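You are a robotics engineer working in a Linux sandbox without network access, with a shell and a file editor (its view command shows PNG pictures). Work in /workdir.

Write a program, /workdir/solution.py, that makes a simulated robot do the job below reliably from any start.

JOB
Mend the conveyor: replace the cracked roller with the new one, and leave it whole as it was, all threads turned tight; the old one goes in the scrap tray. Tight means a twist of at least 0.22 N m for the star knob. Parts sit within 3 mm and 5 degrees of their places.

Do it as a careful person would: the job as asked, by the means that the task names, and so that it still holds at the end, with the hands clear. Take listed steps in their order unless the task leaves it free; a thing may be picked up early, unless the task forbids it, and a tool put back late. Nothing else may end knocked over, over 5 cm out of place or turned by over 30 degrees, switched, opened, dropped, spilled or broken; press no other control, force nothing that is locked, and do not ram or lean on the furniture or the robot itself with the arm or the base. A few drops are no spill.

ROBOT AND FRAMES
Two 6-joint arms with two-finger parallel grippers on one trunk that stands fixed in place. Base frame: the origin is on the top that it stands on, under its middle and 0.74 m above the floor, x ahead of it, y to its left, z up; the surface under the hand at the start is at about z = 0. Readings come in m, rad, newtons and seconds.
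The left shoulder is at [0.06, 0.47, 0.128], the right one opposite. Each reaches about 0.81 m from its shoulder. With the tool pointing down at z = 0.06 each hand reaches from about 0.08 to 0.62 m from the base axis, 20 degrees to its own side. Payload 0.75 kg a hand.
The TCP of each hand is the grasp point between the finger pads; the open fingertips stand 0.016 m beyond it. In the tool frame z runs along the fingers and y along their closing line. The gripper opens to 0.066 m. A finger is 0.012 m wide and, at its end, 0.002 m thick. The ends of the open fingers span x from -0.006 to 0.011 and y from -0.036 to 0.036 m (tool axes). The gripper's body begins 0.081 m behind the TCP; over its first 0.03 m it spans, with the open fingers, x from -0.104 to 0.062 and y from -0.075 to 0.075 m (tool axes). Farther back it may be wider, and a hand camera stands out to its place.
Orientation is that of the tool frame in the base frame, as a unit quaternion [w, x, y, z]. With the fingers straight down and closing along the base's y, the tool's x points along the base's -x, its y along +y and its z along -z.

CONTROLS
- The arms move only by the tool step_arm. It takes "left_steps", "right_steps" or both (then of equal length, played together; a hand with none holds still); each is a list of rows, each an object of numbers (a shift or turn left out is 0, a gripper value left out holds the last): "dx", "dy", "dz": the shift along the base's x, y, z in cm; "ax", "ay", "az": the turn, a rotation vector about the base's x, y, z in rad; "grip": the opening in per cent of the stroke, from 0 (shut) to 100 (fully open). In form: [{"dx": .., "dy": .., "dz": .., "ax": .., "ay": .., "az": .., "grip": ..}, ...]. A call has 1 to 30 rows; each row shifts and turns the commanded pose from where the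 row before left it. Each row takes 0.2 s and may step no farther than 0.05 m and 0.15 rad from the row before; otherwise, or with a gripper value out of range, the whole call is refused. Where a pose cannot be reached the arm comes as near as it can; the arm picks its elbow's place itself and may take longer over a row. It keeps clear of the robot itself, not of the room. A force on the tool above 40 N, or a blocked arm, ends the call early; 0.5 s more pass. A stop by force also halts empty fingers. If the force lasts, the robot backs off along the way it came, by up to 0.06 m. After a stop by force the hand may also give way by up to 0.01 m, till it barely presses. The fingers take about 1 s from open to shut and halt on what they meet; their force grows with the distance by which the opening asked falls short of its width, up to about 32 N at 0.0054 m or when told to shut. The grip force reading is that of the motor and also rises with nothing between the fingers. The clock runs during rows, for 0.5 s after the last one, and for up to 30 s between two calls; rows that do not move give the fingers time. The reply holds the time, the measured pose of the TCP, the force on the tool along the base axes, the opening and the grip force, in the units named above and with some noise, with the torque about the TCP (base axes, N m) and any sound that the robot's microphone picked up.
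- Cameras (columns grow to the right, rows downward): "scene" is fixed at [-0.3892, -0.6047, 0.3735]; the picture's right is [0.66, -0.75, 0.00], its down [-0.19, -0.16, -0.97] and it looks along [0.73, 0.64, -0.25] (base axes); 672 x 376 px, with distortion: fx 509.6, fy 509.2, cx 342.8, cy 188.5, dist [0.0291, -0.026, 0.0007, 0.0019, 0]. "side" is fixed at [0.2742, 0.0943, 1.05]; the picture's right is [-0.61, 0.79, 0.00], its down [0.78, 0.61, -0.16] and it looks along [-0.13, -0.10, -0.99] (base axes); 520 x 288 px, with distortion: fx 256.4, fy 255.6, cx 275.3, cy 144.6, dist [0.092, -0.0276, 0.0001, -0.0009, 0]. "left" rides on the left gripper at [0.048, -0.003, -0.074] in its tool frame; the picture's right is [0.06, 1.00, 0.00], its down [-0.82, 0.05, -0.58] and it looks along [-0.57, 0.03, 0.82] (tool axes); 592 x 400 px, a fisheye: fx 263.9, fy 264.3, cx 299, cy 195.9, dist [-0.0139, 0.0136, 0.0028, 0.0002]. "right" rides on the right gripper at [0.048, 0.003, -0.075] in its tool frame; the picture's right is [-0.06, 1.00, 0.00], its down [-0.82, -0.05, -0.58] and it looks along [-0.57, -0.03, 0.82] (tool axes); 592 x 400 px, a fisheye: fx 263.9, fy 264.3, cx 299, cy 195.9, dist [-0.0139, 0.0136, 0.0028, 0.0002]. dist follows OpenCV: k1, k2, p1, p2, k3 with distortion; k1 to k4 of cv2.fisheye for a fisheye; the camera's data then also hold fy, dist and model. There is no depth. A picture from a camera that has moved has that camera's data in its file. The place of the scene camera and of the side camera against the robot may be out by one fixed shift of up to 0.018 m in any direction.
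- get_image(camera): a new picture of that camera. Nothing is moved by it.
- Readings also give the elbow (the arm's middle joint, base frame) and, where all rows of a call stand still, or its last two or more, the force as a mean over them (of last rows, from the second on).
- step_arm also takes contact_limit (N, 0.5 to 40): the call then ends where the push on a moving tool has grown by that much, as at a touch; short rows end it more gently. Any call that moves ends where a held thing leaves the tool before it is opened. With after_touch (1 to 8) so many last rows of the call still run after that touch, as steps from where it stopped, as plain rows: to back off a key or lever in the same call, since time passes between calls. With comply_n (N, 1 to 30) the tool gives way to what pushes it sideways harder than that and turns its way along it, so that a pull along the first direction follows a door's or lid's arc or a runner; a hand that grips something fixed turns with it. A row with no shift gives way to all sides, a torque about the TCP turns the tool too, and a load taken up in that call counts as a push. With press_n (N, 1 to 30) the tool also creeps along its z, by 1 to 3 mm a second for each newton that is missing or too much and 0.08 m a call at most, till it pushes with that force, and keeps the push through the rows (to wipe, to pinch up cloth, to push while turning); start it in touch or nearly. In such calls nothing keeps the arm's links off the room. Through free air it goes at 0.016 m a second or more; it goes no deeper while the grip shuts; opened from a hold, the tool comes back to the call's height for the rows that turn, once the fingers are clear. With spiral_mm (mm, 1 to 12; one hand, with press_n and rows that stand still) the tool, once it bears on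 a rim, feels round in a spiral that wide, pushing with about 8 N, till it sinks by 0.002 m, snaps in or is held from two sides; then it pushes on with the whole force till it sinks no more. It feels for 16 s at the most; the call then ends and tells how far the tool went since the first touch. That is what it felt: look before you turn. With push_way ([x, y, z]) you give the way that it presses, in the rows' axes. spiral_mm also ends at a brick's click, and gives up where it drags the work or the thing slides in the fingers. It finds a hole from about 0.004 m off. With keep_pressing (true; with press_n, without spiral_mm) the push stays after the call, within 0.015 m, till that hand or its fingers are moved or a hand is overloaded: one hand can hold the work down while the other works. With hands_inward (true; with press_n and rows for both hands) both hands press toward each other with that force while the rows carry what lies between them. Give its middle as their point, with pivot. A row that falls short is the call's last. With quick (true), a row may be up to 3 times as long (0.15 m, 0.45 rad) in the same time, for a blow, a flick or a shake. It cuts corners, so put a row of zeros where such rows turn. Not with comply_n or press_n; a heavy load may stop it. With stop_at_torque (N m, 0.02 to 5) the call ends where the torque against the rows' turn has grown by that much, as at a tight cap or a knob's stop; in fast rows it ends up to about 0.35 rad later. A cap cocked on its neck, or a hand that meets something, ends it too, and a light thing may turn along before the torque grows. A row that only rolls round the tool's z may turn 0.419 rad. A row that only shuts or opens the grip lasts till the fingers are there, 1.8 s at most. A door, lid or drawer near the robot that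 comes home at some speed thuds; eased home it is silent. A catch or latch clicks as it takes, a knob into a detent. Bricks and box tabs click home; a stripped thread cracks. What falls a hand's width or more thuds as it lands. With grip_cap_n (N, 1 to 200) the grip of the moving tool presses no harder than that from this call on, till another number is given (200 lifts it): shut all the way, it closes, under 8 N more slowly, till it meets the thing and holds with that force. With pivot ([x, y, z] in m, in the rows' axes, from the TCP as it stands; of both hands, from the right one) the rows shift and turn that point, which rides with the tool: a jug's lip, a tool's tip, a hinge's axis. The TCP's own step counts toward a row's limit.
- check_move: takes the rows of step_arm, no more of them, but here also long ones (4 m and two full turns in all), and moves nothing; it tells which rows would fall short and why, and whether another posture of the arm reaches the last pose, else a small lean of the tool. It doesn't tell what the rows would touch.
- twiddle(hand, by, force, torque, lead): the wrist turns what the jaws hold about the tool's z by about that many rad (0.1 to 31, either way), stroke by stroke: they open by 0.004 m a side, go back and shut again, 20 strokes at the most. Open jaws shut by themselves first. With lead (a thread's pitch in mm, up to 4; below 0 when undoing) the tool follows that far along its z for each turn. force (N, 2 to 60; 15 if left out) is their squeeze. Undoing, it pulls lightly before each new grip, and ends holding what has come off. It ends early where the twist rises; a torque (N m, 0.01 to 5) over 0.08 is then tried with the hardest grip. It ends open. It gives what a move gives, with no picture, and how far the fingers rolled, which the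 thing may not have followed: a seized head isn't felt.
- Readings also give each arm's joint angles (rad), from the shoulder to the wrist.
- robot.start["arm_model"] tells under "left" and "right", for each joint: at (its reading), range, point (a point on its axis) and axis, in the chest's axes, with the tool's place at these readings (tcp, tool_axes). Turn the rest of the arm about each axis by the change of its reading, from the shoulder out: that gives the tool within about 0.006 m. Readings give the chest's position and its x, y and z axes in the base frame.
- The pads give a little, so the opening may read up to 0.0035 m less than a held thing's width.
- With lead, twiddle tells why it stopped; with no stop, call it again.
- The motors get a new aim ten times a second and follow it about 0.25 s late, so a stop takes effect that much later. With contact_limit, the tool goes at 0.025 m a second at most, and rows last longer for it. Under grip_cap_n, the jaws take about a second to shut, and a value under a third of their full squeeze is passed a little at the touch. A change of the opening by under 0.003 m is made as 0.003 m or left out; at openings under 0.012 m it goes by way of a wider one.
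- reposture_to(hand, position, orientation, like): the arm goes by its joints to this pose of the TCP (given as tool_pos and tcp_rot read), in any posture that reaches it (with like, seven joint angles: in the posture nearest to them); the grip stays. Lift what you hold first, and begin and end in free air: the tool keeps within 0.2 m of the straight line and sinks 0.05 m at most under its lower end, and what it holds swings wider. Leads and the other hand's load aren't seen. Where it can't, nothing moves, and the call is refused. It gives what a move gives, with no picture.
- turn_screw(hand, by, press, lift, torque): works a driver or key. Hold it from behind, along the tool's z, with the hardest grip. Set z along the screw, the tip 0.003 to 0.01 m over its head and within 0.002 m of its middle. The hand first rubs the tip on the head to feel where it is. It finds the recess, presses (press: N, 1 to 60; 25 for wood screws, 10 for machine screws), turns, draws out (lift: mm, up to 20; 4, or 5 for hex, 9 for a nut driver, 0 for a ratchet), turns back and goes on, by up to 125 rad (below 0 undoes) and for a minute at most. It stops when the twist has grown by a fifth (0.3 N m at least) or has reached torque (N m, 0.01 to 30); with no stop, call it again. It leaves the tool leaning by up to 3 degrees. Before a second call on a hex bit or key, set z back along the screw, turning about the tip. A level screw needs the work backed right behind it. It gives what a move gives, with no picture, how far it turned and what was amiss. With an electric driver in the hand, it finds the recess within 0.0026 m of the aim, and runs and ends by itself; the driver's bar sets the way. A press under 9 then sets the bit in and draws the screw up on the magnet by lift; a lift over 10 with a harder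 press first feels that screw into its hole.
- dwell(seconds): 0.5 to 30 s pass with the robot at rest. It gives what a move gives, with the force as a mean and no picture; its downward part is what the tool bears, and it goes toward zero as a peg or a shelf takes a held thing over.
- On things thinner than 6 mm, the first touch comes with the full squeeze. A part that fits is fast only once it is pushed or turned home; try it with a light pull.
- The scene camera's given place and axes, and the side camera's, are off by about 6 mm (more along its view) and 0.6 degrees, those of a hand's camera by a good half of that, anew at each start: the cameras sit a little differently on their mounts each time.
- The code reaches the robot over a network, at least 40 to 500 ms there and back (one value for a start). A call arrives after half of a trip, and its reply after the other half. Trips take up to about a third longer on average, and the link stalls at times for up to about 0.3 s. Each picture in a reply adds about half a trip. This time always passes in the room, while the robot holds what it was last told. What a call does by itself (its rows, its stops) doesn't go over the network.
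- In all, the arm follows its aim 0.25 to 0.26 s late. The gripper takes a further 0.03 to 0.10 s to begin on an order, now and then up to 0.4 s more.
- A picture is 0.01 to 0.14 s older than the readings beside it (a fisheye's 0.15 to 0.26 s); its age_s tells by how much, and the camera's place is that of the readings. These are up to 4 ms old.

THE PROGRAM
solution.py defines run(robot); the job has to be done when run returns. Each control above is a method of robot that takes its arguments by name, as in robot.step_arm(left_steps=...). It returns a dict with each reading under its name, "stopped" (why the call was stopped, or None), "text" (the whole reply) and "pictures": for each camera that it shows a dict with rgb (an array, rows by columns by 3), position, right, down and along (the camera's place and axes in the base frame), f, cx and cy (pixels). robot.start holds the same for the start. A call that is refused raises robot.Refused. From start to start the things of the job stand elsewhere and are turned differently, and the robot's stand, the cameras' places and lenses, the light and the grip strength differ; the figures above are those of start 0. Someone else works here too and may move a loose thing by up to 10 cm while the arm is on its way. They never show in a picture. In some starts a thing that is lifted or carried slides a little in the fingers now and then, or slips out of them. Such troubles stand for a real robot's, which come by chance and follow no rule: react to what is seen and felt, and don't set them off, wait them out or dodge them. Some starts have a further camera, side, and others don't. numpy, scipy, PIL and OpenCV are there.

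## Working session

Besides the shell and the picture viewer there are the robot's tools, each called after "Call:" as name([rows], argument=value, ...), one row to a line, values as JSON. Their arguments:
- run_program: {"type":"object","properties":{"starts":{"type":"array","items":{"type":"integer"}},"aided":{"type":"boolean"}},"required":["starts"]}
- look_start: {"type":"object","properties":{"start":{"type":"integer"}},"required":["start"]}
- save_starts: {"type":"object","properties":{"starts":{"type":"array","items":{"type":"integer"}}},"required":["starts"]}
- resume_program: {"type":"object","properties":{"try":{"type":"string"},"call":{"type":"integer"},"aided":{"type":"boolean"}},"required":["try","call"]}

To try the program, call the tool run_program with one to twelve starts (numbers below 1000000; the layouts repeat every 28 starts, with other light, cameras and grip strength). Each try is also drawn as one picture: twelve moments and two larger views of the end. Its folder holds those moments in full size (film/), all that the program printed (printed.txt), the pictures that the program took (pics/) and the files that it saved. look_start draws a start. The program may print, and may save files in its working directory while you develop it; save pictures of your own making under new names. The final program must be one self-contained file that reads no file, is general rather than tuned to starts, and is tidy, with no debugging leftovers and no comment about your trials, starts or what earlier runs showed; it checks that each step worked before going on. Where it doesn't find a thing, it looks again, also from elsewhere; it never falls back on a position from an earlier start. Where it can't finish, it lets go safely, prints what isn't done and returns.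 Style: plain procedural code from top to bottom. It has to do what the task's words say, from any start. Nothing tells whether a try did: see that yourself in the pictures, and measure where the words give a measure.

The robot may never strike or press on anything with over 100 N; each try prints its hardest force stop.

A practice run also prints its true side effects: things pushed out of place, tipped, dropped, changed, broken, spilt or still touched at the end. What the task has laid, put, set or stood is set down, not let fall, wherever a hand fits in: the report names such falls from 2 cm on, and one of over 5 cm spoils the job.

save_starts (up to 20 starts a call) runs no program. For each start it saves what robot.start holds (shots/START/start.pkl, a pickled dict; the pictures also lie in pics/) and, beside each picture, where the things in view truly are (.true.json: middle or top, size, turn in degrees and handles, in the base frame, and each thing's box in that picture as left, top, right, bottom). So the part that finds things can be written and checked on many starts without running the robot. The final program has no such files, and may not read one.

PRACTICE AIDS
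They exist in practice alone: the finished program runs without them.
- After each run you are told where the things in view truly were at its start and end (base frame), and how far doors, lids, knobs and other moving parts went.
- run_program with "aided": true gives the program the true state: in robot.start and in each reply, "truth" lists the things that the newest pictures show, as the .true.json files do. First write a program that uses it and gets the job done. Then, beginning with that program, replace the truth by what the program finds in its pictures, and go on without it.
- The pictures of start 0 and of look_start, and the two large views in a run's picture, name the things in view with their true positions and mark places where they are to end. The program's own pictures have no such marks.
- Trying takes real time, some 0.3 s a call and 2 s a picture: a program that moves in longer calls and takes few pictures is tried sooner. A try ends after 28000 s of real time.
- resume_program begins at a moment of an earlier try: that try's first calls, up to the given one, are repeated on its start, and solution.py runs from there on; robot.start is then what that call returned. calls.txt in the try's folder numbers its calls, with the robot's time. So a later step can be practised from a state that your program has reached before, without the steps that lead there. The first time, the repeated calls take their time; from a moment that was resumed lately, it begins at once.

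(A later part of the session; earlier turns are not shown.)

```bash
cd /workdir && cat build.sh && cat ed.py && cat tt.sh && wc -l src/*.py && cat src/p4.py
```

```text
#!/bin/bash
# build.sh last.py [try call]
cd /workdir/src
cat p1.py p2.py p3.py $1 devlib.py > ../solution.py
if [ -n "$2" ]; then sed -i "s/^RESUME=None/RESUME=('$2',$3)/" ../solution.py; fi
python3 -m py_compile ../solution.py
def sub(f,a,b,n=1):
    f='/workdir/src/'+f+'.py'
    s=open(f).read(); assert s.count(a)>=1,(f,a); assert n==0 or s.count(a)==1,('many',a); open(f,'w').write(s.replace(a,b))
def swap(f,first,nxt,text):
    """replace from the line that starts with `first` up to the one that starts with `nxt`"""
    f='/workdir/src/'+f+'.py'
    s=open(f).read();i=s.index('\n'+first)+1;j=s.index('\n'+nxt,i)+1
    open(f,'w').write(s[:i]+text.strip('\n')+'\n\n\n'+s[j:])
#!/bin/bash
for r in runs/$1_*; do echo == $r; awk '$1>36' $r/o.txt | grep -E "TROUBLE|FAILED|FELT|PLACE|SHORT|REFUSED|SOUND| spot .* (0\.[5-9][0-9]*|1.0) \[|in seat|STOP.*(force on|blocked|left the)" | cut -c1-150 | head -${2:-14}; done
   47 src/devlib.py
  213 src/p1.py
  232 src/p2.py
  207 src/p3.py
 1018 src/p4.py
   18 src/x1.py
   32 src/x2.py
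   16 src/x3.py
   14 src/x4.py
   17 src/x5.py
   16 src/x6.py
   21 src/x7.py
   48 src/x8.py
 1899 total

# ---------------------------------------------------------------- what is known of the things

TILTS = [(frame(R=turn([a, 0, 0]) @ turn([0, 0, flip])), .2 * abs(a))
         for a in np.radians([0, 7, -7, 14, -14, 21, -21, 28, -28]) for flip in (0, np.pi)]
KNOB_GRIP = KNOB_HEIGHT + .004
HOME = .003
SAME = np.eye(4)
ENDWISE = (SAME, level([0, -.026, 0], np.pi))
FALLEN, UPTURNED = tipped(1.43), tipped(np.pi)

# Of each kind of thing:
#   solids, colour   its model
#   rest, face       the heights of its origin and of its face when it lies on the table
#   yaws             the headings to try when searching
#   starts           the poses near a guess from which a fit is begun, each with a doubt
#   depth, tilt      how far a guess may be off in height and in tilt
#   turns, holds     the turns that leave it the same and the ways to hold it, each with a cost
#   gaps, opening    the least and the greatest gap of the jaws that hold it, and their opening to take it
#   shifts           how far it may move in them, along and about its axes
#   rim, clear       the heights over its seat at which it bears on the rim and at which it is clear
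KINDS = {
    'knob': dict(
        solids=KNOB, colour=DARK, rest=0., face=.036, yaws=[0.],
        starts=[(level([0, 0, 0], a), 0) for a in np.radians([0, 36, 18, 54])], depth=.008, tilt=.03,
        turns=[(level([0, 0, 0], a), 0) for a in np.arange(5) * 2 * np.pi / 5],
        holds=[(down([0, 0, KNOB_GRIP], -1.03), 0)], gaps=(.0245, .0365), opening=.046,
        shifts=[.002, .002, .002, .025, .025, .3], rim=.006, clear=.019),
    # Taken by its head with the hand leaning well over that, it can be stood up; else by its hub or by its ends.
    'fallen knob': dict(
        solids=moved(FALLEN, KNOB), face=.015, yaws=np.radians(range(0, 360, 20)),
        starts=[(SAME, 0), (level([0, 0, 0], np.pi), 0)], turns=[(SAME, 0)], gaps=(.016, .048), opening=.056,
        shifts=[.003, .002, .003, .05, .15, .1],
        holds=[(frame([x, 0, z], turn([0, b, 0])) @ down([0, 0, .008], a), .03 * (b < .4))
               for x, z, leans in ((.01, .0165, (.65, .5, .2, -.2, -.5)), (-.015, .0135, (.2, -.2, -.5)))
               for b in leans for a in (0, np.pi)]
        + [(frame([-.0047, 0, .013], turn([b, 0, 0])) @ down([0, 0, .008], a), .03)
           for b in (0, .35, -.35) for a in (-np.pi / 2, np.pi / 2)]),
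    'upturned knob': dict(
        solids=moved(UPTURNED, KNOB), face=.02, gaps=(.016, .025), opening=.036,
        holds=[(frame([0, 0, .032], turn([0, .55, 0])) @ down([0, 0, .008], a), 0) for a in (0, np.pi)]),
    'guide': dict(
        solids=GUIDE, colour=BLUE, rest=0., face=.008, yaws=np.radians(range(0, 180, 5)),
        starts=[(frame([x, 0, 0]) @ S, .12 * (x != 0)) for x in (0, -.02, .02, -.04, .04, -.06, .06) for S in ENDWISE],
        depth=.0003, tilt=.03, turns=[(SAME, 0)],
        holds=[(down([0, 0, .029], a) @ frame([-.012, 0, 0]), 0) for a in (0, np.pi)], gaps=(.0015, .0094),
        opening=.022, shifts=[.004, .0003, .003, .003, .04, .01], rim=.016, clear=.021),
    'fallen guide': dict(
        solids=moved(TOPPLED, GUIDE), holds=[(down([0, -.024, .034], a), 0) for a in (0, np.pi)]),
    # One end of it lies on something. It is taken across its whole width, as it may also have rolled.
    'leaning guide': dict(
        face=.03, depth=.01, tilt=.15, gaps=(.0015, .045), opening=.06,
        starts=[(frame([0, 0, .125 * abs(b)], turn([0, b, 0])) @ S, .1) for b in (-.3, .3, -.15, .15) for S in ENDWISE],
        holds=[(down([x, -.012, .012], a), .1 * abs(x)) for x in (0, -.02, .02, -.04, .04) for a in (0, np.pi)]),
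    'roller': dict(
        solids=ROLLER, colour=WARM, rest=ROLLER_RADIUS, face=.02, yaws=np.radians(range(0, 180, 10)),
        starts=[(SAME, 0)], depth=.008, tilt=.03, turns=TILTS,
        holds=[(down([x, 0, .008]), 4 * abs(x)) for x in (0, -.015, .015)], gaps=(.025, .037), opening=.041,
        shifts=[.005, .0015, .003, 1e-4, .06, .03], rim=.008, clear=.024),
    'tray': dict(
        solids=TRAY, colour=RED, rest=0., face=.02, yaws=np.radians(range(0, 180, 10)),
        starts=[(SAME, 0)], depth=.008, tilt=.03),
    'cradle': dict(
        solids=CRADLE, colour=BROWN, rest=0., face=.008, yaws=np.radians(range(0, 180, 15)),
        starts=[(SAME, 0)], tilt=.03),
}
# The kinds that a dropped part of each colour may be found as, with the height of what it then lies on.
FORMS = {DARK: [(kind, floor) for kind in ('knob', 'fallen knob', 'upturned knob') for floor in (0, FLANGE_TOP)],
         BLUE: [('guide', 0), ('fallen guide', 0), ('leaning guide', 0), ('leaning guide', .04)]}
KNOB_LAYS = [(level([0, 0, 0], a) @ tipped(b) @ level([0, 0, 0], spin), .1 * b)
             for a in np.arange(8) * np.pi / 4 for b in (0, 1.43, 2.04) for spin in (0, np.pi)]
# What changes once it is in the fingers, so that it is laid down the right way up. A fallen guide is let go leaning
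# beyond its balance. A leaning guide may be anywhere between the jaws.
RIGHTING = {
    'fallen knob': dict(turns=[(S @ inv(FALLEN), cost) for S, cost in KNOB_LAYS]),
    'upturned knob': dict(turns=[(S @ inv(UPTURNED), cost) for S, cost in KNOB_LAYS]),
    'fallen guide': dict(opening=.013, turns=[(S @ turned([.82, 0, 0], np.array([0, -.026, 0])), 0) for S in ENDWISE]),
    'leaning guide': dict(solids=[box([-.13, -.043, 0], [.13, .019, .03])]),
}

ROBOT = [rod([0, 0, 0], [0, 0, .095], .042), rod([0, 0, .09], [-.15, 0, .56], .02),
         box([-.26, -.08, .52], [-.06, .08, .7])] \
    + [rod([.06, y, 0], [.06, y, .15], .105) for y in (-.47, .47)] \
    + [box([-.15, y - .06, 0], [0, y + .06, .06]) for y in (-.47, .47)]
TABLE = [box([-2, -2, -1], [2, 2, 0])]
# In the conveyor's frame: the space behind it in which the leaflet leans, and the reach of the bench.
LEAFLET = moved(frame([.13, 0, 0], turn([0, .46, 0])), [box([0, -.38, -.1], [.4, .3, .36])])
BENCH = np.array([.4, .6])
FLOOR = np.dstack([GRID, 0 * GRID[..., 0]])


def add_thing(name, kind, seat=None, **changes):
    """state is 'seated' (in the conveyor), 'held', 'loose' or 'lost'; pose is where it was last seen."""
    thing = SimpleNamespace(**{'sought': KINDS[kind]['colour'], **KINDS[kind], **changes}, name=name, kind=kind,
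                            seat=seat, pose=seat, place=None, missed=[], state='lost' if seat is None else 'seated')
    job.things.append(thing)
    return thing


def held_thing():
    return next((t for t in job.things if t.state == 'held'), None)


def solids_of(state, but=None):
    return [s for t in job.things if t.state == state and t is not but for s in moved(t.pose, t.solids)]


def obstacles(but=None):
    return ROBOT + moved(job.conveyor, FRAME) + solids_of('seated', but) + solids_of('loose', but)


def hand_points(gap):
    """Points on the outside of the hand, in the tool frame."""
    depths = np.linspace(-.017, .072, 13)
    marks = [-.017, .005, .028, .05, .072]
    fingers = [[np.interp(d, marks, xs), side * (gap / 2 + np.interp(d, marks, [.002, .012, .021, .025, .025])), -d]
               for d in depths for side in (-1, 1)
               for xs in ([-.004, -.01, -.018, -.028, -.02], [.01, .016, .024, .032, .025])]
    blocks = [([-.022, 0, .025], np.linspace(-.078, .078, 9), [-.072, -.1]),
              ([.044, .066], [-.018, 0, .018], [-.065, -.09]), ([-.035, .035], [-.035, .035], [-.15, -.2]),
              ([-.106, -.08, -.055], [-.028, 0, .028], [-.1, -.125, -.15])]
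    return np.vstack([fingers] + [np.stack(np.meshgrid(*b), -1).reshape(-1, 3) for b in blocks])


def surface_points(thing):
    return outline(moved(frame([0, 0, -1]), thing.solids), .015)[0] + [0, 0, 1]


def footprint(thing):
    """Points on a thing and on the ends of the fingers that take it."""
    fingers = put(thing.holds[0][0], hand_points(thing.opening))
    return np.vstack([surface_points(thing), fingers[fingers[:, 2] < .042]])


# ---------------------------------------------------------------- planning the hands' ways

def backed(T, distance):
    return T @ frame([0, 0, -distance])


def strain(arm, T):
    """The cost of a pose near the end of the arm's reach or of its roll, with the elbow far back, or leaning far."""
    out = (put(T, [0, 0, -WRIST_BACK]) - arm.shoulder)[:2]
    twist = (heading(as_read(arm, T)) - np.arctan2(out[1], out[0])) % (2 * np.pi) - np.pi
    return 12 * max(0, stretch(arm, raised(T, .03)) - .58) + max(0, abs(twist) - 2.7) + .3 * max(0, .27 - length(out)) \
        + 2 * max(0, T[2, 2] + .58)


def room_for(poses, P, solids):
    """How clear of the solids these points of the tool are at each pose."""
    poses = np.array(poses)
    return clearance(np.einsum('nij,pj->npi', poses[:, :3, :3], P) + poses[:, None, :3, 3], solids).min(1)


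def choose(arm, options, gap, thing):
    """The index of the best of (tool pose, cost): clear of things, easy to reach and with little turning."""
    poses, P = [T for T, _ in options], hand_points(gap)
    room = np.min([room_for([backed(T, d) for T in poses], P, obstacles(thing)) for d in (0, .045)]
                  + [4 * room_for(poses, P, TABLE)], 0)
    costs = np.interp(room, [-.1, 0, .005, .02], [4, .05, .01, 0]) \
        - 3 * np.minimum(room_for(poses, P, moved(job.conveyor, LEAFLET)), 0) \
        + [cost + strain(arm, T) + .004 * length(apart(pose(arm), T)[3:]) for T, cost in options]
    i = costs.argmin()  # DEV
    note('choose', i, 'of', len(options), 'cost', round(costs[i], 3), 'room', mm(room[i]), 'stretch', mm(stretch(arm, poses[i])), 'lean', deg(poses[i][:2, 2]))  # DEV
    return costs.argmin()


def plan_way(arm, T):
    """A way up, across and down to a pose, as low and straight as keeps the hand and its load clear of everything."""
    thing, here, shares = held_thing(), pose(arm), np.linspace(0, 1, 12)
    P = np.vstack([hand_points(arm.gap)] + ([put(thing.in_hand, surface_points(thing))] if thing else []))
    things, leaflet = TABLE, []
    if job.conveyor is not None:
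        things, leaflet = TABLE + obstacles()[len(ROBOT):], moved(job.conveyor, LEAFLET)
    (ax, ay), (bx, by) = here[:2, 3], T[:2, 3]
    corners = [(max(ax, bx, .2), ay), (max(ax, bx, .2), by), (ax, by), (bx, ay), (.14, .22 * arm.side),
               (0, .22 * arm.side), (.27, .36 * arm.side)]
    best = np.inf, None
    for via in [[]] + [[frame([x, y, 0], F[:3, :3])] for x, y in corners for F in (here, T)]:
        marks = [here] + via + [T]
        detour = length(np.diff([F[:2, 3] for F in marks], axis=0)).sum() - length(T[:2, 3] - here[:2, 3])
        extra = .005 * detour + sum(.001 + .1 * strain(arm, raised(F, .12)) for F in via)
        if extra > best[0]:
            continue
        joints = [arm.q] + [joints_for(arm, raised(F, max(0, .12 - F[2, 3]))) for F in marks[1:]]
        turns = [corrected(arm, forward(arm, a + s * (b - a))[0])[:3, :3]
                 for a, b in zip(joints, joints[1:]) for s in shares]
        for height in np.arange(.09, .25, .015):
            cost = extra + .01 * (height - .09)
            if cost > best[0]:
                break
            way = [raised(F, max(0, height - F[2, 3])) for F in marks]
            line = [A[:3, 3] + s * (B[:3, 3] - A[:3, 3]) for A, B in zip(way, way[1:]) for s in shares]
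            poses = [frame(p, R) for p, R in zip(line, turns)]
            climbs = [between(A, B, s) for A, B in ((here, way[0]), (T, way[-1])) for s in (.3, .6)]
            cost += max(0, .016 - room_for(poses, P, things).min()) \
                + max(0, .016 - room_for(poses + climbs, P, ROBOT).min()) \
                + .25 * max(0, -room_for(poses, P, leaflet).min())
            best = min(best, (cost, way), key=lambda plan: plan[0])
    note('travel', arm.name, 'cost', mm(best[0]), [mm(F[:3, 3]) for F in best[1]])  # DEV
    return best[1] + [T]


def travel(arm, T):
    """Goes to a pose by a clear way; tells whether it got there."""
    sync(arm)
    for F in plan_way(arm, T):
        d = apart(pose(arm), within_reach(arm, F))
        if length(d[:3]) > .005 or length(d[3:]) > .03:
            stopped = move(arm, F, .025 if held_thing() else .035)
            check_hold(arm)
            if stopped:
                raise Trouble(f'the {arm.name} hand was stopped on its way')
    if length(pose(arm)[:3, 3] - T[:3, 3]) > .025: note('SHORT', mm(pose(arm)[:3, 3] - T[:3, 3]))  # DEV
    return length(pose(arm)[:3, 3] - T[:3, 3]) < .025


def park(arm):
    travel(arm, down([.34, .38 * arm.side, .27]))


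def use(arm):
    """Only one hand is over the work at a time."""
    if job.active is not arm:
        park(job.active)
        job.active = arm


def nearer_arm(*poses):
    return min(job.arms.values(), key=lambda arm: max(length(T[:2, 3] - arm.shoulder[:2]) for T in poses))


# ---------------------------------------------------------------- looking

NARROW, WIDE = (12, 6, 3, 2), (30, 15, 7, 3, 2)
SEEN, PLAIN = .55, .92
VIEWPOINTS = ((.17, .2), (.24, .08), (.12, .27))


def in_the_way(pic, but=None):
    """Everything known that may hide something in this picture."""
    load = held_thing()
    return obstacles(but) + (moved(pic['frame'] @ inv(job.active.mount) @ load.in_hand, load.solids) if load else [])


def fit_in_room(pic, T, solids, others, spread, **options):
    """fit, with poses in the base frame."""
    C = inv(pic['frame'])
    T, count, share = fit(pic, C @ T, solids, moved(C, others), np.array(spread), **options)
    return pic['frame'] @ T, count, share


def take_error(arm, pic, seen_at):
    """Corrects the arm's readings so that the conveyor in this picture is where it belongs."""
    pic['frame'] = job.conveyor @ inv(seen_at) @ pic['frame']
    true = pic['frame'] @ inv(arm.mount)
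    arm.shift, arm.tilt = true[:3, 3] - pic['read'][:3, 3], turn_of(true[:3, :3] @ pic['read'][:3, :3].T)
    pic['frame'] = corrected(arm, pic['read']) @ arm.mount
< truncated lines 290-709 >
...turn target @ thing.turns[choose(arm, ways, thing.opening, thing)][0]


def set_down(arm, thing, target):
    """Lowers the held thing until it rests, and lets go. Keeps it and tells so if it comes to rest too high."""
    T = target @ inv(thing.in_hand)
    move(arm, raised(T, .016), .008, free=.006, contact_limit=20)
    left = lower(arm, T, .02)
    note('laid', thing.name, mm(left))  # DEV
    if left > (.03 if thing.kind in RIGHTING else .012):
        lift(arm, .03)
        return False
    at = pose(arm) @ thing.in_hand
    at = level(np.r_[at[:2, 3], target[2, 3]], heading(at))
    let_go(arm, thing, 'lost' if thing.kind in RIGHTING else 'loose', at)
    return True


def choose_place(arm, thing, reserved):
    """Finds a bare place on the table for a part, easy to reach and with room round it; tells whether there is one."""
    solids = obstacles(thing) + moved(job.conveyor, LEAFLET) + [s for t in reserved for s in moved(t.place, t.solids)]
    local, reach = put(inv(job.conveyor), FLOOR)[..., :2], length(GRID - arm.shoulder[:2])
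    free = job.bare & (abs(local) < BENCH - [.03, .05]).all(-1) & (abs(local) > [.085, .125]).any(-1)
    for height in (.003, ROLLER_RADIUS):
        free &= clearance(FLOOR + [0, 0, height], solids) > .001
    free = cv2.distanceTransform(free.astype(np.uint8), cv2.DIST_L2, 5) * CELL
    cells = np.argwhere((free > .01) & (reach > .2) & (reach < .55))
    at = FLOOR[tuple(cells.T)]
    above = np.min([clearance(at + [0, 0, z], solids) - r for z, r in ((.12, .04), (.17, .09), (.27, .09))], 0)
    cost = .02 * length(at - thing.seat[:3, 3]) + .2 * np.maximum(abs(reach[tuple(cells.T)] - .38) - .12, 0) \
        + .15 * np.maximum(.18 - clearance(at + [0, 0, .2], ROBOT[:2]), 0)
    best = -1, 0, None
    for yaw in np.radians([0, 30, -30, 60, -60, 90, -90]) if thing.colour == BLUE else (0,):
        start = level([0, 0, thing.rest], heading(thing.seat) + yaw)
        offsets = np.unique(np.round(put(start, footprint(thing))[:, :2] / CELL).astype(int), axis=0)
        index = np.clip(cells[:, None] + offsets, 0, np.array(free.shape) - 1)
        room = np.minimum(free[index[..., 0], index[..., 1]].min(1), above)
        merit = np.minimum(room, .028) - cost - .002 * abs(yaw) - (room < .008)
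        if len(merit) and merit.max() > best[0]:
            best = merit.max(), room[merit.argmax()], frame(at[merit.argmax()]) @ start
    thing.place = best[2]
    if thing.place is not None: note('place', thing.name, mm(thing.place[:2, 3]), deg(heading(thing.place)), 'room', mm(best[1]), 'merit', mm(best[0]))  # DEV
    return thing.place is not None


def reserve_place(arm, thing):
    reserved = [t for t in job.things if t.place is not None and t.state == 'seated' and t is not thing]
    if not (choose_place(arm, thing, reserved) or choose_place(arm, thing, [])):
        raise Trouble(f'there is no room to lay the {thing.name}')


def place_is_bare(arm, thing):
    """Looks past the held thing whether anything has come to its place."""
    pic = picture(arm)
    measure_held(arm, pic, thing)
    taken = cv2.erode(coloured_cells(pic, in_the_way(pic))[0].astype(np.uint8), np.ones((5, 5))) > 0
    job.bare &= ~taken
    known = room_for([thing.place], surface_points(thing), solids_of('loose'))[0]
    return known > .005 and (clearance(FLOOR[taken] + [0, 0, .01], moved(thing.place, thing.solids)) > .02).all()


def lay_aside(arm, thing):
    """Lays the held thing at its place on the table, or at another if that will not do."""
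    for _ in range(4):
        if thing.place is None:
            reserve_place(arm, thing)
        target = aim_load(arm, thing, thing.place)
        if travel(arm, raised(target, .055) @ inv(thing.in_hand)) and place_is_bare(arm, thing) \
                and set_down(arm, thing, target):
            return
        note('PLACE TAKEN')  # DEV
        job.bare &= length(GRID - thing.place[:2, 3]) > .02
        thing.place = None
    raise Trouble(f'no bare place is found for the {thing.name}')


def bring_home(arm, thing, target):
    """Lowers the held thing onto or into its seat; where it stays too high, feels round for the hole or notch."""
    travel(arm, raised(target, thing.clear + .02) @ inv(thing.in_hand))
    measure_held(arm, located_picture(arm), thing)
    for _ in range(4):
        settle(arm, raised(target, thing.clear + .004) @ inv(thing.in_hand), .002, 3)
        measure_held(arm, located_picture(arm), thing)
        T = target @ inv(thing.in_hand)
        settle(arm, raised(T, thing.clear), .0007, free=.006)
        left = lower(arm, T, .003)
        note('home', thing.name, mm(left), mm(apart(target, pose(arm) @ thing.in_hand)[:3]))  # DEV
        if HOME < left < thing.rim + HOME:
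            play(arm, [row(np.zeros(6))] * 3, press_n=5, spiral_mm=3)
            check_hold(arm)
            T[:2, 3] = pose(arm)[:2, 3]
            left = lower(arm, T, .003)
            note('home FELT', thing.name, mm(left), mm(apart(target, pose(arm) @ thing.in_hand)[:3]))  # DEV
        if left < HOME:
            return
        lift(arm, thing.clear + .004 - left)
    raise Trouble(f'the {thing.name} does not go into its seat')


def sits_home(arm, thing):
    """Looks whether a part that was let go sits in its seat."""
    jaws(arm, OPEN)
    T, quality = measure(located_picture(arm, thing), thing, thing.seat, .003, .005)
    off = apart(thing.seat, T)
    note('check', thing.name, round(quality, 2), mm(off[:3]), deg(off[3:]))  # DEV
    return quality > .5 and length(off[:2]) < .003 and abs(off[2]) < .0035 \
        and (thing.kind == 'knob' or length(off[4:]) < .04)


# ---------------------------------------------------------------- the knobs

HALF_STROKE, THREAD_LENGTH = 2.8, .0062


def along_guide(arm, p):
    """Of the two tool poses here whose camera looks along the guide, the one wound back farther."""
    poses = [down(p, heading(job.conveyor) + a) for a in (-np.pi / 2, np.pi / 2)]
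    rolls = [joints_for(arm, T)[5] * arm.roll_sense for T in poses]
    return poses[np.argmin([r if abs(r) < ROLL_RANGE - .2 else 9 for r in rolls])]


def reach_knob(arm, knob):
    use(arm)
    jaws(arm, OPEN)
    travel(arm, along_guide(arm, put(knob.seat, [0, 0, KNOB_HEIGHT + .05])))


def regrip(arm, knob, angle):
    """Opens, rolls the wrist to this angle, centres the fingers on the knob's head and grips it."""
    if play(arm, relax_rows(arm) + [grip_row(knob.opening)] + relax_rows(arm, .003) + roll_rows(arm, angle)):
        raise Trouble(f'the fingers catch beside the {knob.name}')
    close_round(arm, knob, down(put(knob.pose, [0, 0, KNOB_GRIP]), heading(pose(arm)) + np.pi))


def turn_knob(arm, knob, to, step=.41, **options):
    """Rolls the wrist to this angle with the knob, and keeps count of its height on the thread."""
    before = roll(arm)
    stopped = play(arm, roll_rows(arm, to, step), **options)
    knob.rise = min(knob.rise - (roll(arm) - before) * THREAD_PITCH / (2 * np.pi), THREAD_LENGTH)
    knob.pose = raised(knob.seat, max(knob.rise, 0))
    note('turned', round(roll(arm) - before, 2), 'rise', mm(knob.rise), mm(put(inv(knob.seat), pose(arm)[:3, 3])), 'gap', mm(arm.gap), 'twist', round(arm.twist, 2), 'lag', mm((arm.aim - arm.q)[5] * arm.roll_sense), arm.force)  # DEV
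    return stopped


def comes_off(arm, knob):
    """Pulls lightly at the gripped knob, and lifts it off if it is free."""
    start = pose(arm)
    for pull in (.005, .011):
        move(arm, raised(start, pull), free=0)
        note('pull', mm(pull), mm(pose(arm)[2, 3] - start[2, 3]), arm.force)  # DEV
        if pose(arm)[2, 3] < start[2, 3] + pull / 2 or not holds(arm, knob):
            return False
    knob.state, knob.in_hand = 'held', inv(start) @ down(put(knob.pose, [0, 0, KNOB_GRIP]), heading(start) + np.pi) \
        @ inv(knob.holds[0][0])
    lift(arm, knob.clear - .008)
    return True


def unscrew(arm, knob):
    reach_knob(arm, knob)
    located_picture(arm)
    for _ in range(14):
        regrip(arm, knob, HALF_STROKE)
        turn_knob(arm, knob, -HALF_STROKE)
        if knob.rise > THREAD_LENGTH - .001 and comes_off(arm, knob):
            return
    raise Trouble(f'the {knob.name} does not come off')


def start_thread(arm, knob):
    """Sets the held knob on its stud and turns it until a light pull shows that the thread has taken."""
    start = raised(knob.seat, THREAD_LENGTH)
    for _ in range(4):
        T = along_guide(arm, put(start, [0, 0, KNOB_GRIP]))
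        bring_home(arm, knob, level(start[:3, 3], heading(T @ knob.in_hand)))
        knob.state, knob.rise = 'seated', THREAD_LENGTH
        turn_knob(arm, knob, HALF_STROKE, .2, stop_at_torque=.2)
        if not comes_off(arm, knob):
            return
    raise Trouble(f'the thread of the {knob.name} does not take')


def tighten(arm, knob):
    """Turns on in small steps. Tells whether the knob bore the full twist twice running."""
    firm = 0
    for n in range(20):
        turn_knob(arm, knob, arm.aim[5] * arm.roll_sense + (.015 if firm else .05))
        firm = firm + 1 if arm.twist > KNOB_TWIST else 0
        if firm == 2 or (n > 5 and arm.twist < .1):
            break
    return firm == 2


def screw_down(arm, knob):
    """Runs the knob down its thread, slowly near the end, and tightens it."""
    for _ in range(14):
        regrip(arm, knob, -HALF_STROKE)
        if turn_knob(arm, knob, HALF_STROKE, .41 if knob.rise > .002 else .15, stop_at_torque=.15):
            if roll(arm) > HALF_STROKE - .6:
                regrip(arm, knob, 0.)
            if tighten(arm, knob):
                play(arm, relax_rows(arm) + [grip_row(knob.opening)])
                return lift(arm, .045)
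    raise Trouble(f'the {knob.name} does not get tight')


# ---------------------------------------------------------------- the steps of the job

def take_off(thing):
    arm = job.fitter
    if thing.state == 'lost':
        search(arm, thing)
    if thing.pose[2, 3] > .008:
        (unscrew if thing.kind == 'knob' and thing.state == 'seated' else grasp)(arm, thing)
        lay_aside(arm, thing)


def lies_in_tray(arm, roller):
    inside = abs(put(inv(job.tray.pose), FLOOR)[..., :2]) < [.085, .045]
    area = table_view(picture(arm), .03)[0][inside.all(-1), roller.sought].sum() * CELL ** 2
    note('in tray', round(area * 1e4, 1))  # DEV
    return area > .0005


def scrap(roller):
    arm, tray = nearer_arm(job.tray.pose), job.tray
    grasp(arm, roller)
    for _ in range(5):
        # The tray is first seen from aside, where the roller does not hide it.
        away = unit(job.conveyor[:2, 3] - tray.pose[:2, 3])
        views = [(down(np.r_[tray.pose[:2, 3] + .15 * away, .19], np.arctan2(away[1], away[0]) + a), 0)
                 for a in (-1.5, 1.5)]
        travel(arm, views[choose(arm, views, arm.gap, roller)][0])
        if not look_at(arm, tray):
            continue
        inside = raised(tray.pose, TRAY_FLOOR + ROLLER_RADIUS)
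        travel(arm, raised(aim_load(arm, roller, inside), .065) @ inv(roller.in_hand))
        measure_held(arm, picture(arm), roller)
        if look_at(arm, tray) and set_down(
                arm, roller, aim_load(arm, roller, raised(tray.pose, TRAY_FLOOR + ROLLER_RADIUS))):
            if lies_in_tray(arm, roller):
                return
            roller.state = 'lost'
            break
    raise Trouble(f'the {roller.name} is not in the {tray.name}')


def put_in(thing):
    arm = job.fitter if thing.colour == BLUE else nearer_arm(thing.pose, thing.seat)
    grasp(arm, thing)
    bring_home(arm, thing, aim_load(arm, thing, thing.seat))
    let_go(arm, thing, 'seated', thing.seat)
    if not sits_home(arm, thing):
        thing.state = 'lost'
        raise Trouble(f'the {thing.name} does not sit right')


def put_on(knob):
    arm = job.fitter
    if knob.state == 'seated':
        reach_knob(arm, knob)
        located_picture(arm, knob)
    else:
        grasp(arm, knob)
        start_thread(arm, knob)
    screw_down(arm, knob)
    reach_knob(arm, knob)
    if not sits_home(arm, knob) and knob.rise > .0015:
        take_off(knob)
        raise Trouble(f'the {knob.name} was tight before it was down')


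def free_hand(arm):
    """Lays aside what the hand holds or, failing that, sets it down right here; then opens and draws back."""
    thing = held_thing()
    if thing:
        try:
            lift(arm, .03)
            return lay_aside(arm, thing)
        except Trouble:
            if thing.state == 'held':
                lower(arm, raised(pose(arm), thing.rest - (pose(arm) @ thing.in_hand)[2, 3]), .01)
                thing.state, thing.pose = 'lost', pose(arm) @ thing.in_hand
    play(arm, relax_rows(arm) + [grip_row(min(OPEN, arm.gap + .012))])
    move(arm, backed(pose(arm), .05), .012, free=.006)


def persist(step, thing):
    """Does a step, and begins it anew after a trouble."""
    for attempt in range(8):
        try:
            note('=====', step.__name__, thing.name)  # DEV
            if attempt:
                free_hand(job.active)
            return step(thing)
        except Trouble as trouble:
            note('TROUBLE', trouble)  # DEV
            if attempt == 7:
                raise


def plan_job():
    """Finds all the things and gives the steps of the job."""
    old, pics = survey()
    knobs, guides = [[t for t in job.things if t.kind == kind] for kind in ('knob', 'guide')]
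    old.name, old.sought = 'cracked roller', BROWN
    # It only goes in the tray, so it may also be held aslant.
    old.holds = [(frame([x, 0, 0], turn([0, b, 0])) @ down([0, 0, .008]), 2 * abs(x) + .1 * abs(b))
                 for x in (0, -.02, .02) for b in np.radians([0, 12, -12, 24, -24, 34, -34])]
    new, job.tray = add_thing('new roller', 'roller', sought=YELLOW), add_thing('scrap tray', 'tray')
    new.seat = old.seat
    spot(pics, add_thing('cradle', 'cradle'), 0)
    for thing in (new, job.tray):
        if not spot(pics, thing):
            search(job.active, thing)
    job.fitter = nearer_arm(*[knob.seat for knob in knobs])
    for thing in guides + knobs:
        reserve_place(job.fitter, thing)
    return [(take_off, thing) for thing in knobs + guides] + [(scrap, old), (put_in, new)] \
        + [(put_in, guide) for guide in guides[::-1]] + [(put_on, knob) for knob in knobs[::-1]]


def run(robot):
    set_up(robot)
    job.conveyor, job.things, job.active = None, [], job.arms['right']
    steps = None
    try:
        steps = plan_job()
        while steps:
            persist(*steps[0])
            steps.pop(0)
        print('The conveyor is mended.')
    except (Trouble, robot.Refused) as trouble:
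        print(f'Given up: {trouble}. Not done:',
              ', '.join(f'{step.__name__} {thing.name}'.replace('_', ' ') for step, thing in steps or []) or 'all')
    try:
        if steps:
            free_hand(job.active)
        park(job.active)
    except (Trouble, robot.Refused) as trouble:
        print(f'The hand could not be cleared: {trouble}.')
```

```bash
cd /workdir && sed -n 288,500p src/p4.py
```

```text
    return pic if T is None else dict(pic, frame=job.conveyor @ inv(T) @ pic['frame'])


def located_picture(arm, but=None):
    """A picture in which the conveyor shows where the hand is; taken from higher up if need be."""
    for height in (0, .025, .025):
        if height:
            lift(arm, height)
        pic = picture(arm)
        if locate_hand(arm, pic, but):
            return pic
    raise Trouble('the conveyor is not seen where it should be')


def measure(pic, thing, T, shift, depth):
    """Fits a thing that lies near this pose. Gives its pose and how well it is seen, from 0 to 1."""
    middle = np.mean([F[:3, 3] for _, F, _, _ in thing.solids[:2]], 0)
    spread = [shift, shift, depth, thing.tilt, thing.tilt, .3 if thing.colour == DARK else .1]
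    best = T, 0
    for reaches in (NARROW, WIDE):
        for S, doubt in thing.starts:
            found, count, share = fit_in_room(pic, T @ S, thing.solids, in_the_way(pic, thing), spread,
                                              pivot=put(inv(pic['frame']) @ T @ S, middle), reaches=reaches)
            # From above a guide looks much the same either way round, so the way it last lay is preferred.
            doubt += .15 * (thing.colour == BLUE and found[:3, 0] @ thing.pose[:3, 0] < 0)
            best = max(best, (found, share * ramp(count, 8, 24) - doubt), key=lambda pair: pair[1])
            if best[1] > .85:
                return best
    return best


def resting(thing, T, floor):
    """The pose of a thing that rests at this height and is seen at this pose."""
    if thing.kind != 'leaning guide':
        return level(np.r_[T[:2, 3], T[2, 3] if floor else thing.rest], heading(T))
    middle = np.array([0, -.01, .01])
    return level(put(T, middle), heading(T)) @ frame(R=turn([0, -np.arcsin(T[2, 0]), 0])) @ frame(-middle)


def sighting(pics, thing, floor):
    """The merit and the pose of the best match for a thing on the table or, with a floor, on the conveyor.

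    Matches near its last place count for more.
    """
    local = abs(put(inv(job.conveyor), FLOOR)[..., :2])
    possible = (local < [.1, .14]).all(-1) if floor else \
        (local < BENCH + .02).all(-1) & (clearance(FLOOR + [0, 0, .01], moved(job.conveyor, FRAME)) > .005)
    distance = 0 * possible if thing.pose is None else length(GRID - thing.pose[:2, 3])
    cost, guesses = np.where(possible & (distance < .4), np.minimum(distance, .25), 9), []
    # The gaps between the rollers are as dark as a knob.
    cost += .35 * (local < [UPRIGHT_X, .125]).all(-1) * (thing.colour == DARK)
    for pic in pics:
        hidden_by = [s for s in in_the_way(pic) if not floor or s[3] == thing.colour]
        view = table_view(pic, floor + thing.face, hidden_by)[0]
        scores, yaws = match(view, thing.solids, {thing.colour: thing.sought}, thing.yaws)
        for _ in range(4):
            cell = np.unravel_index((scores - cost).argmax(), scores.shape)
            if scores[cell] > .2:
                T = level(np.r_[GRID[cell], floor + thing.rest], yaws[cell])
                guesses.append((scores[cell] - cost[cell], pic, T))
            scores[length(GRID - GRID[cell]) < .04] = 0
    best = 0, None
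    for score, pic, T in sorted(guesses, key=lambda guess: -guess[0])[:8]:
        if best[0] > .85 + score / 2:
            break
        T, quality = measure(pic, thing, T, .008, .012)
        afloat = abs(put(T, surface_points(thing))[:, 2].min() - floor)
        merit = quality + score / 2 - 6 * min(afloat, .04)
        note('spot', thing.name, thing.kind, floor, round(score, 2), round(quality, 2), 'merit', round(merit, 2), mm(T[:3, 3]), deg(heading(T)))  # DEV
        # The parts are also printed on the leaflet, so in its place only a very good match counts.
        printed = merit < 1.05 and clearance(T[:3, 3], moved(job.conveyor, LEAFLET)) < -.025
        if quality > SEEN and merit > best[0] and not printed:
            best = merit, resting(thing, T, floor)
    return best


def spot(pics, thing, least=PLAIN):
    """Searches these pictures for a thing in each of its forms. Tells whether a match of this merit was found."""
    thing.state, forms = 'lost', [({}, 0)]
    if thing.colour in FORMS:
        usual = KINDS[FORMS[thing.colour][0][0]]
        forms = [({**usual, **KINDS[kind], 'kind': kind}, floor) for kind, floor in FORMS[thing.colour]]
    matches = [(*sighting(pics, SimpleNamespace(**{**vars(thing), **form}), floor), form) for form, floor in forms]
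    merit, T, form = max(matches, key=lambda found: found[0])
    if merit > least:
        vars(thing).update(form, state='loose', pose=T)
    return merit > least


def fell_into_seat(pic, thing):
    """Tells whether a part that was lost over its seat is seen there."""
    if thing.seat is None or length(thing.pose[:2, 3] - thing.seat[:2, 3]) > .03:
        return False
    T, quality = measure(pic, thing, raised(thing.seat, .004), .004, .008)
    note('in seat?', thing.name, round(quality, 2), mm(apart(thing.seat, T)[:3]), deg(apart(thing.seat, T)[3:]))  # DEV
    if quality > SEEN:
        thing.state, thing.pose = 'seated', T
    return quality > SEEN


def look_round(arm, x, y):
    """Three pictures from high above that cover the table on the arm's side and in the middle."""
    use(arm)
    if not held_thing():
        jaws(arm, OPEN)
    pics = []
    for pitch in (.3, -.15, -.6):
        T = frame(R=turn([0, -pitch, 0])) @ down([0, 0, 0])
        T = frame(np.array([x, y * arm.side, .38]) - put(T, arm.mount[:3, 3])) @ T
        if pics:
            move(arm, T)
        else:
            travel(arm, T)
        pics.append(picture(arm) if job.conveyor is None else aligned(arm, picture(arm)))
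    return pics


def search(arm, thing):
    """Looks for a thing all round where it was, then over the whole table; at first only a plain match will do."""
    for (x, y), least, first in zip(VIEWPOINTS, (PLAIN, .75, 0), (0, .7, -.7)):
        for yaw in (first, first + 2.1, first - 2.1) if thing.pose is not None else ():
            use(arm)
            if not held_thing():
                jaws(arm, OPEN)
            views = [(down(np.r_[thing.pose[:2, 3] + [dx, dy], .17], yaw), length([dx, dy]))
                     for dx in (-.05, 0, .05) for dy in (-.05, 0, .05)]
            travel(arm, views[choose(arm, views, arm.gap, None)][0])
            pic = picture(arm)
            if (locate_hand(arm, pic, least=100) and fell_into_seat(pic, thing)) or spot([pic], thing, least):
                return
        for each in [arm] + [other for other in job.arms.values() if other is not arm and not held_thing()]:
            if spot(look_round(each, x, y), thing, least):
                return
    raise Trouble(f'the {thing.name} is not found')


def look_at(arm, thing):
    """Measures a loose thing anew and tells whether it lies where it was thought to; if not, finds it again."""
    pic, before = picture(arm), thing.pose
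    located = locate_hand(arm, pic, least=100)
    T, quality = measure(pic, thing, before, .006, thing.depth)
    note('look', thing.name, round(quality, 2), mm(apart(before, T)[:3]), deg(apart(before, T)[3:]), located)  # DEV
    if quality < SEEN:
        if not spot([pic], thing):
            search(arm, thing)
        return False
    if thing.kind == 'guide':
        T = pic['frame'] @ slid_to_hole(pic, inv(pic['frame']) @ T)
        note('  hole', pic['hole'])  # DEV
    thing.pose = level(T[:3, 3], heading(T))
    if not located:
        # Without the conveyor in sight, the thing's known height tells that of the hand.
        arm.shift = arm.shift + [0, 0, before[2, 3] - T[2, 3]]
        thing.pose[2, 3] = before[2, 3]
    return length(T[:2, 3] - before[:2, 3]) < .015


def view_conveyor(arm):
    """Looks round until the conveyor is seen. Gives the pictures, the best of them and the conveyor's pose in it."""
    for x, y in VIEWPOINTS:
        pics, guesses, best = look_round(arm, x, y), [], (250, None, None)
        for pic in pics:
            scores, yaws = match(table_view(pic, .055)[0], WHOLE, {BLUE: BLUE, WARM: WARM},
                                 np.radians(range(-90, 90, 6)))
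            cell = np.unravel_index(scores.argmax(), scores.shape)
            guesses.append((scores[cell], pic, level(np.r_[GRID[cell], 0], yaws[cell])))
        for score, pic, guess in sorted(guesses, key=lambda guess: -guess[0])[:2]:
            # The rollers repeat, so the fit starts at several places along the conveyor.
            for along in np.arange(-.08, .09, .02):
                T, count, share = fit_in_room(pic, guess @ frame([0, along, 0]), WHOLE, [], [.015] * 3 + [.06] * 3,
                                              shades=[BLUE, WARM], reaches=(18, 9, 5, 3, 2))
                if score > .2 and share > .6 and count > best[0]:
                    note('conveyor', arm.name, round(score, 2), count, round(share, 2), mm(T[:3, 3]), deg(turn_of(T[:3, :3])))  # DEV
                    best = count, pic, T
        if best[1] is not None:
            return pics, best[1], best[2]
    raise Trouble('the conveyor is not found')


def cracked_slot(pics):
    """The number of the slot whose roller is brown rather than yellow, or None if that is not plain."""
    hues = []
    for y in SLOTS:
        P = put(job.conveyor, [[x, y + side, .059] for x in np.linspace(-.03, .03, 15) for side in (-.005, 0, .005)])
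        rgb = []
        for pic in pics:
            uv = project(pic, put(inv(pic['frame']), P))
            rgb.append(sample(pic['image'], uv)[in_sight(pic, uv)])
        r, g, b = np.vstack(rgb).T
        warm = r > 1.2 * b + 5
        hues.append(np.median((r - g)[warm] / (r - b)[warm]) if warm.sum() > 15 else np.nan)
    if np.isnan(hues).any() or np.diff(np.sort(hues))[-1] < .06:
        return None
    return np.argmax(hues)


def coloured_cells(pic, hidden_by=()):
    """The cells of the table in which something coloured is seen, and all that are seen."""
    view, seen = table_view(pic, .008, hidden_by)
    return cv2.blur(view[..., [BLUE, WARM, RED]].max(-1), (3, 3)) > .15, seen


def survey():
    """Finds the conveyor, its parts and the bare parts of the table. Gives the cracked roller and the pictures."""
    views = [view_conveyor(arm) for arm in job.arms.values()]
    # The hands' places are read better than their tilts, so the conveyor is placed by where it sees them.
    read = np.array([pic['read'][:3, 3] for _, pic, _ in views])
    local = np.array([put(inv(T), pic['read'][:3, 3]) for _, pic, T in views])
    yaw = np.arctan2(*(read[0] - read[1])[1::-1]) - np.arctan2(*(local[0] - local[1])[1::-1])
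    job.conveyor = level((read - put(level([0, 0, 0], yaw), local)).mean(0) * [1, 1, 0], yaw)
    for end, side in (('near', -1), ('far', 1)):
        add_thing(f'{end} knob', 'knob', job.conveyor @ knob_seat(side), rise=0.)
        add_thing(f'{end} guide', 'guide', job.conveyor @ guide_seat(side))
```

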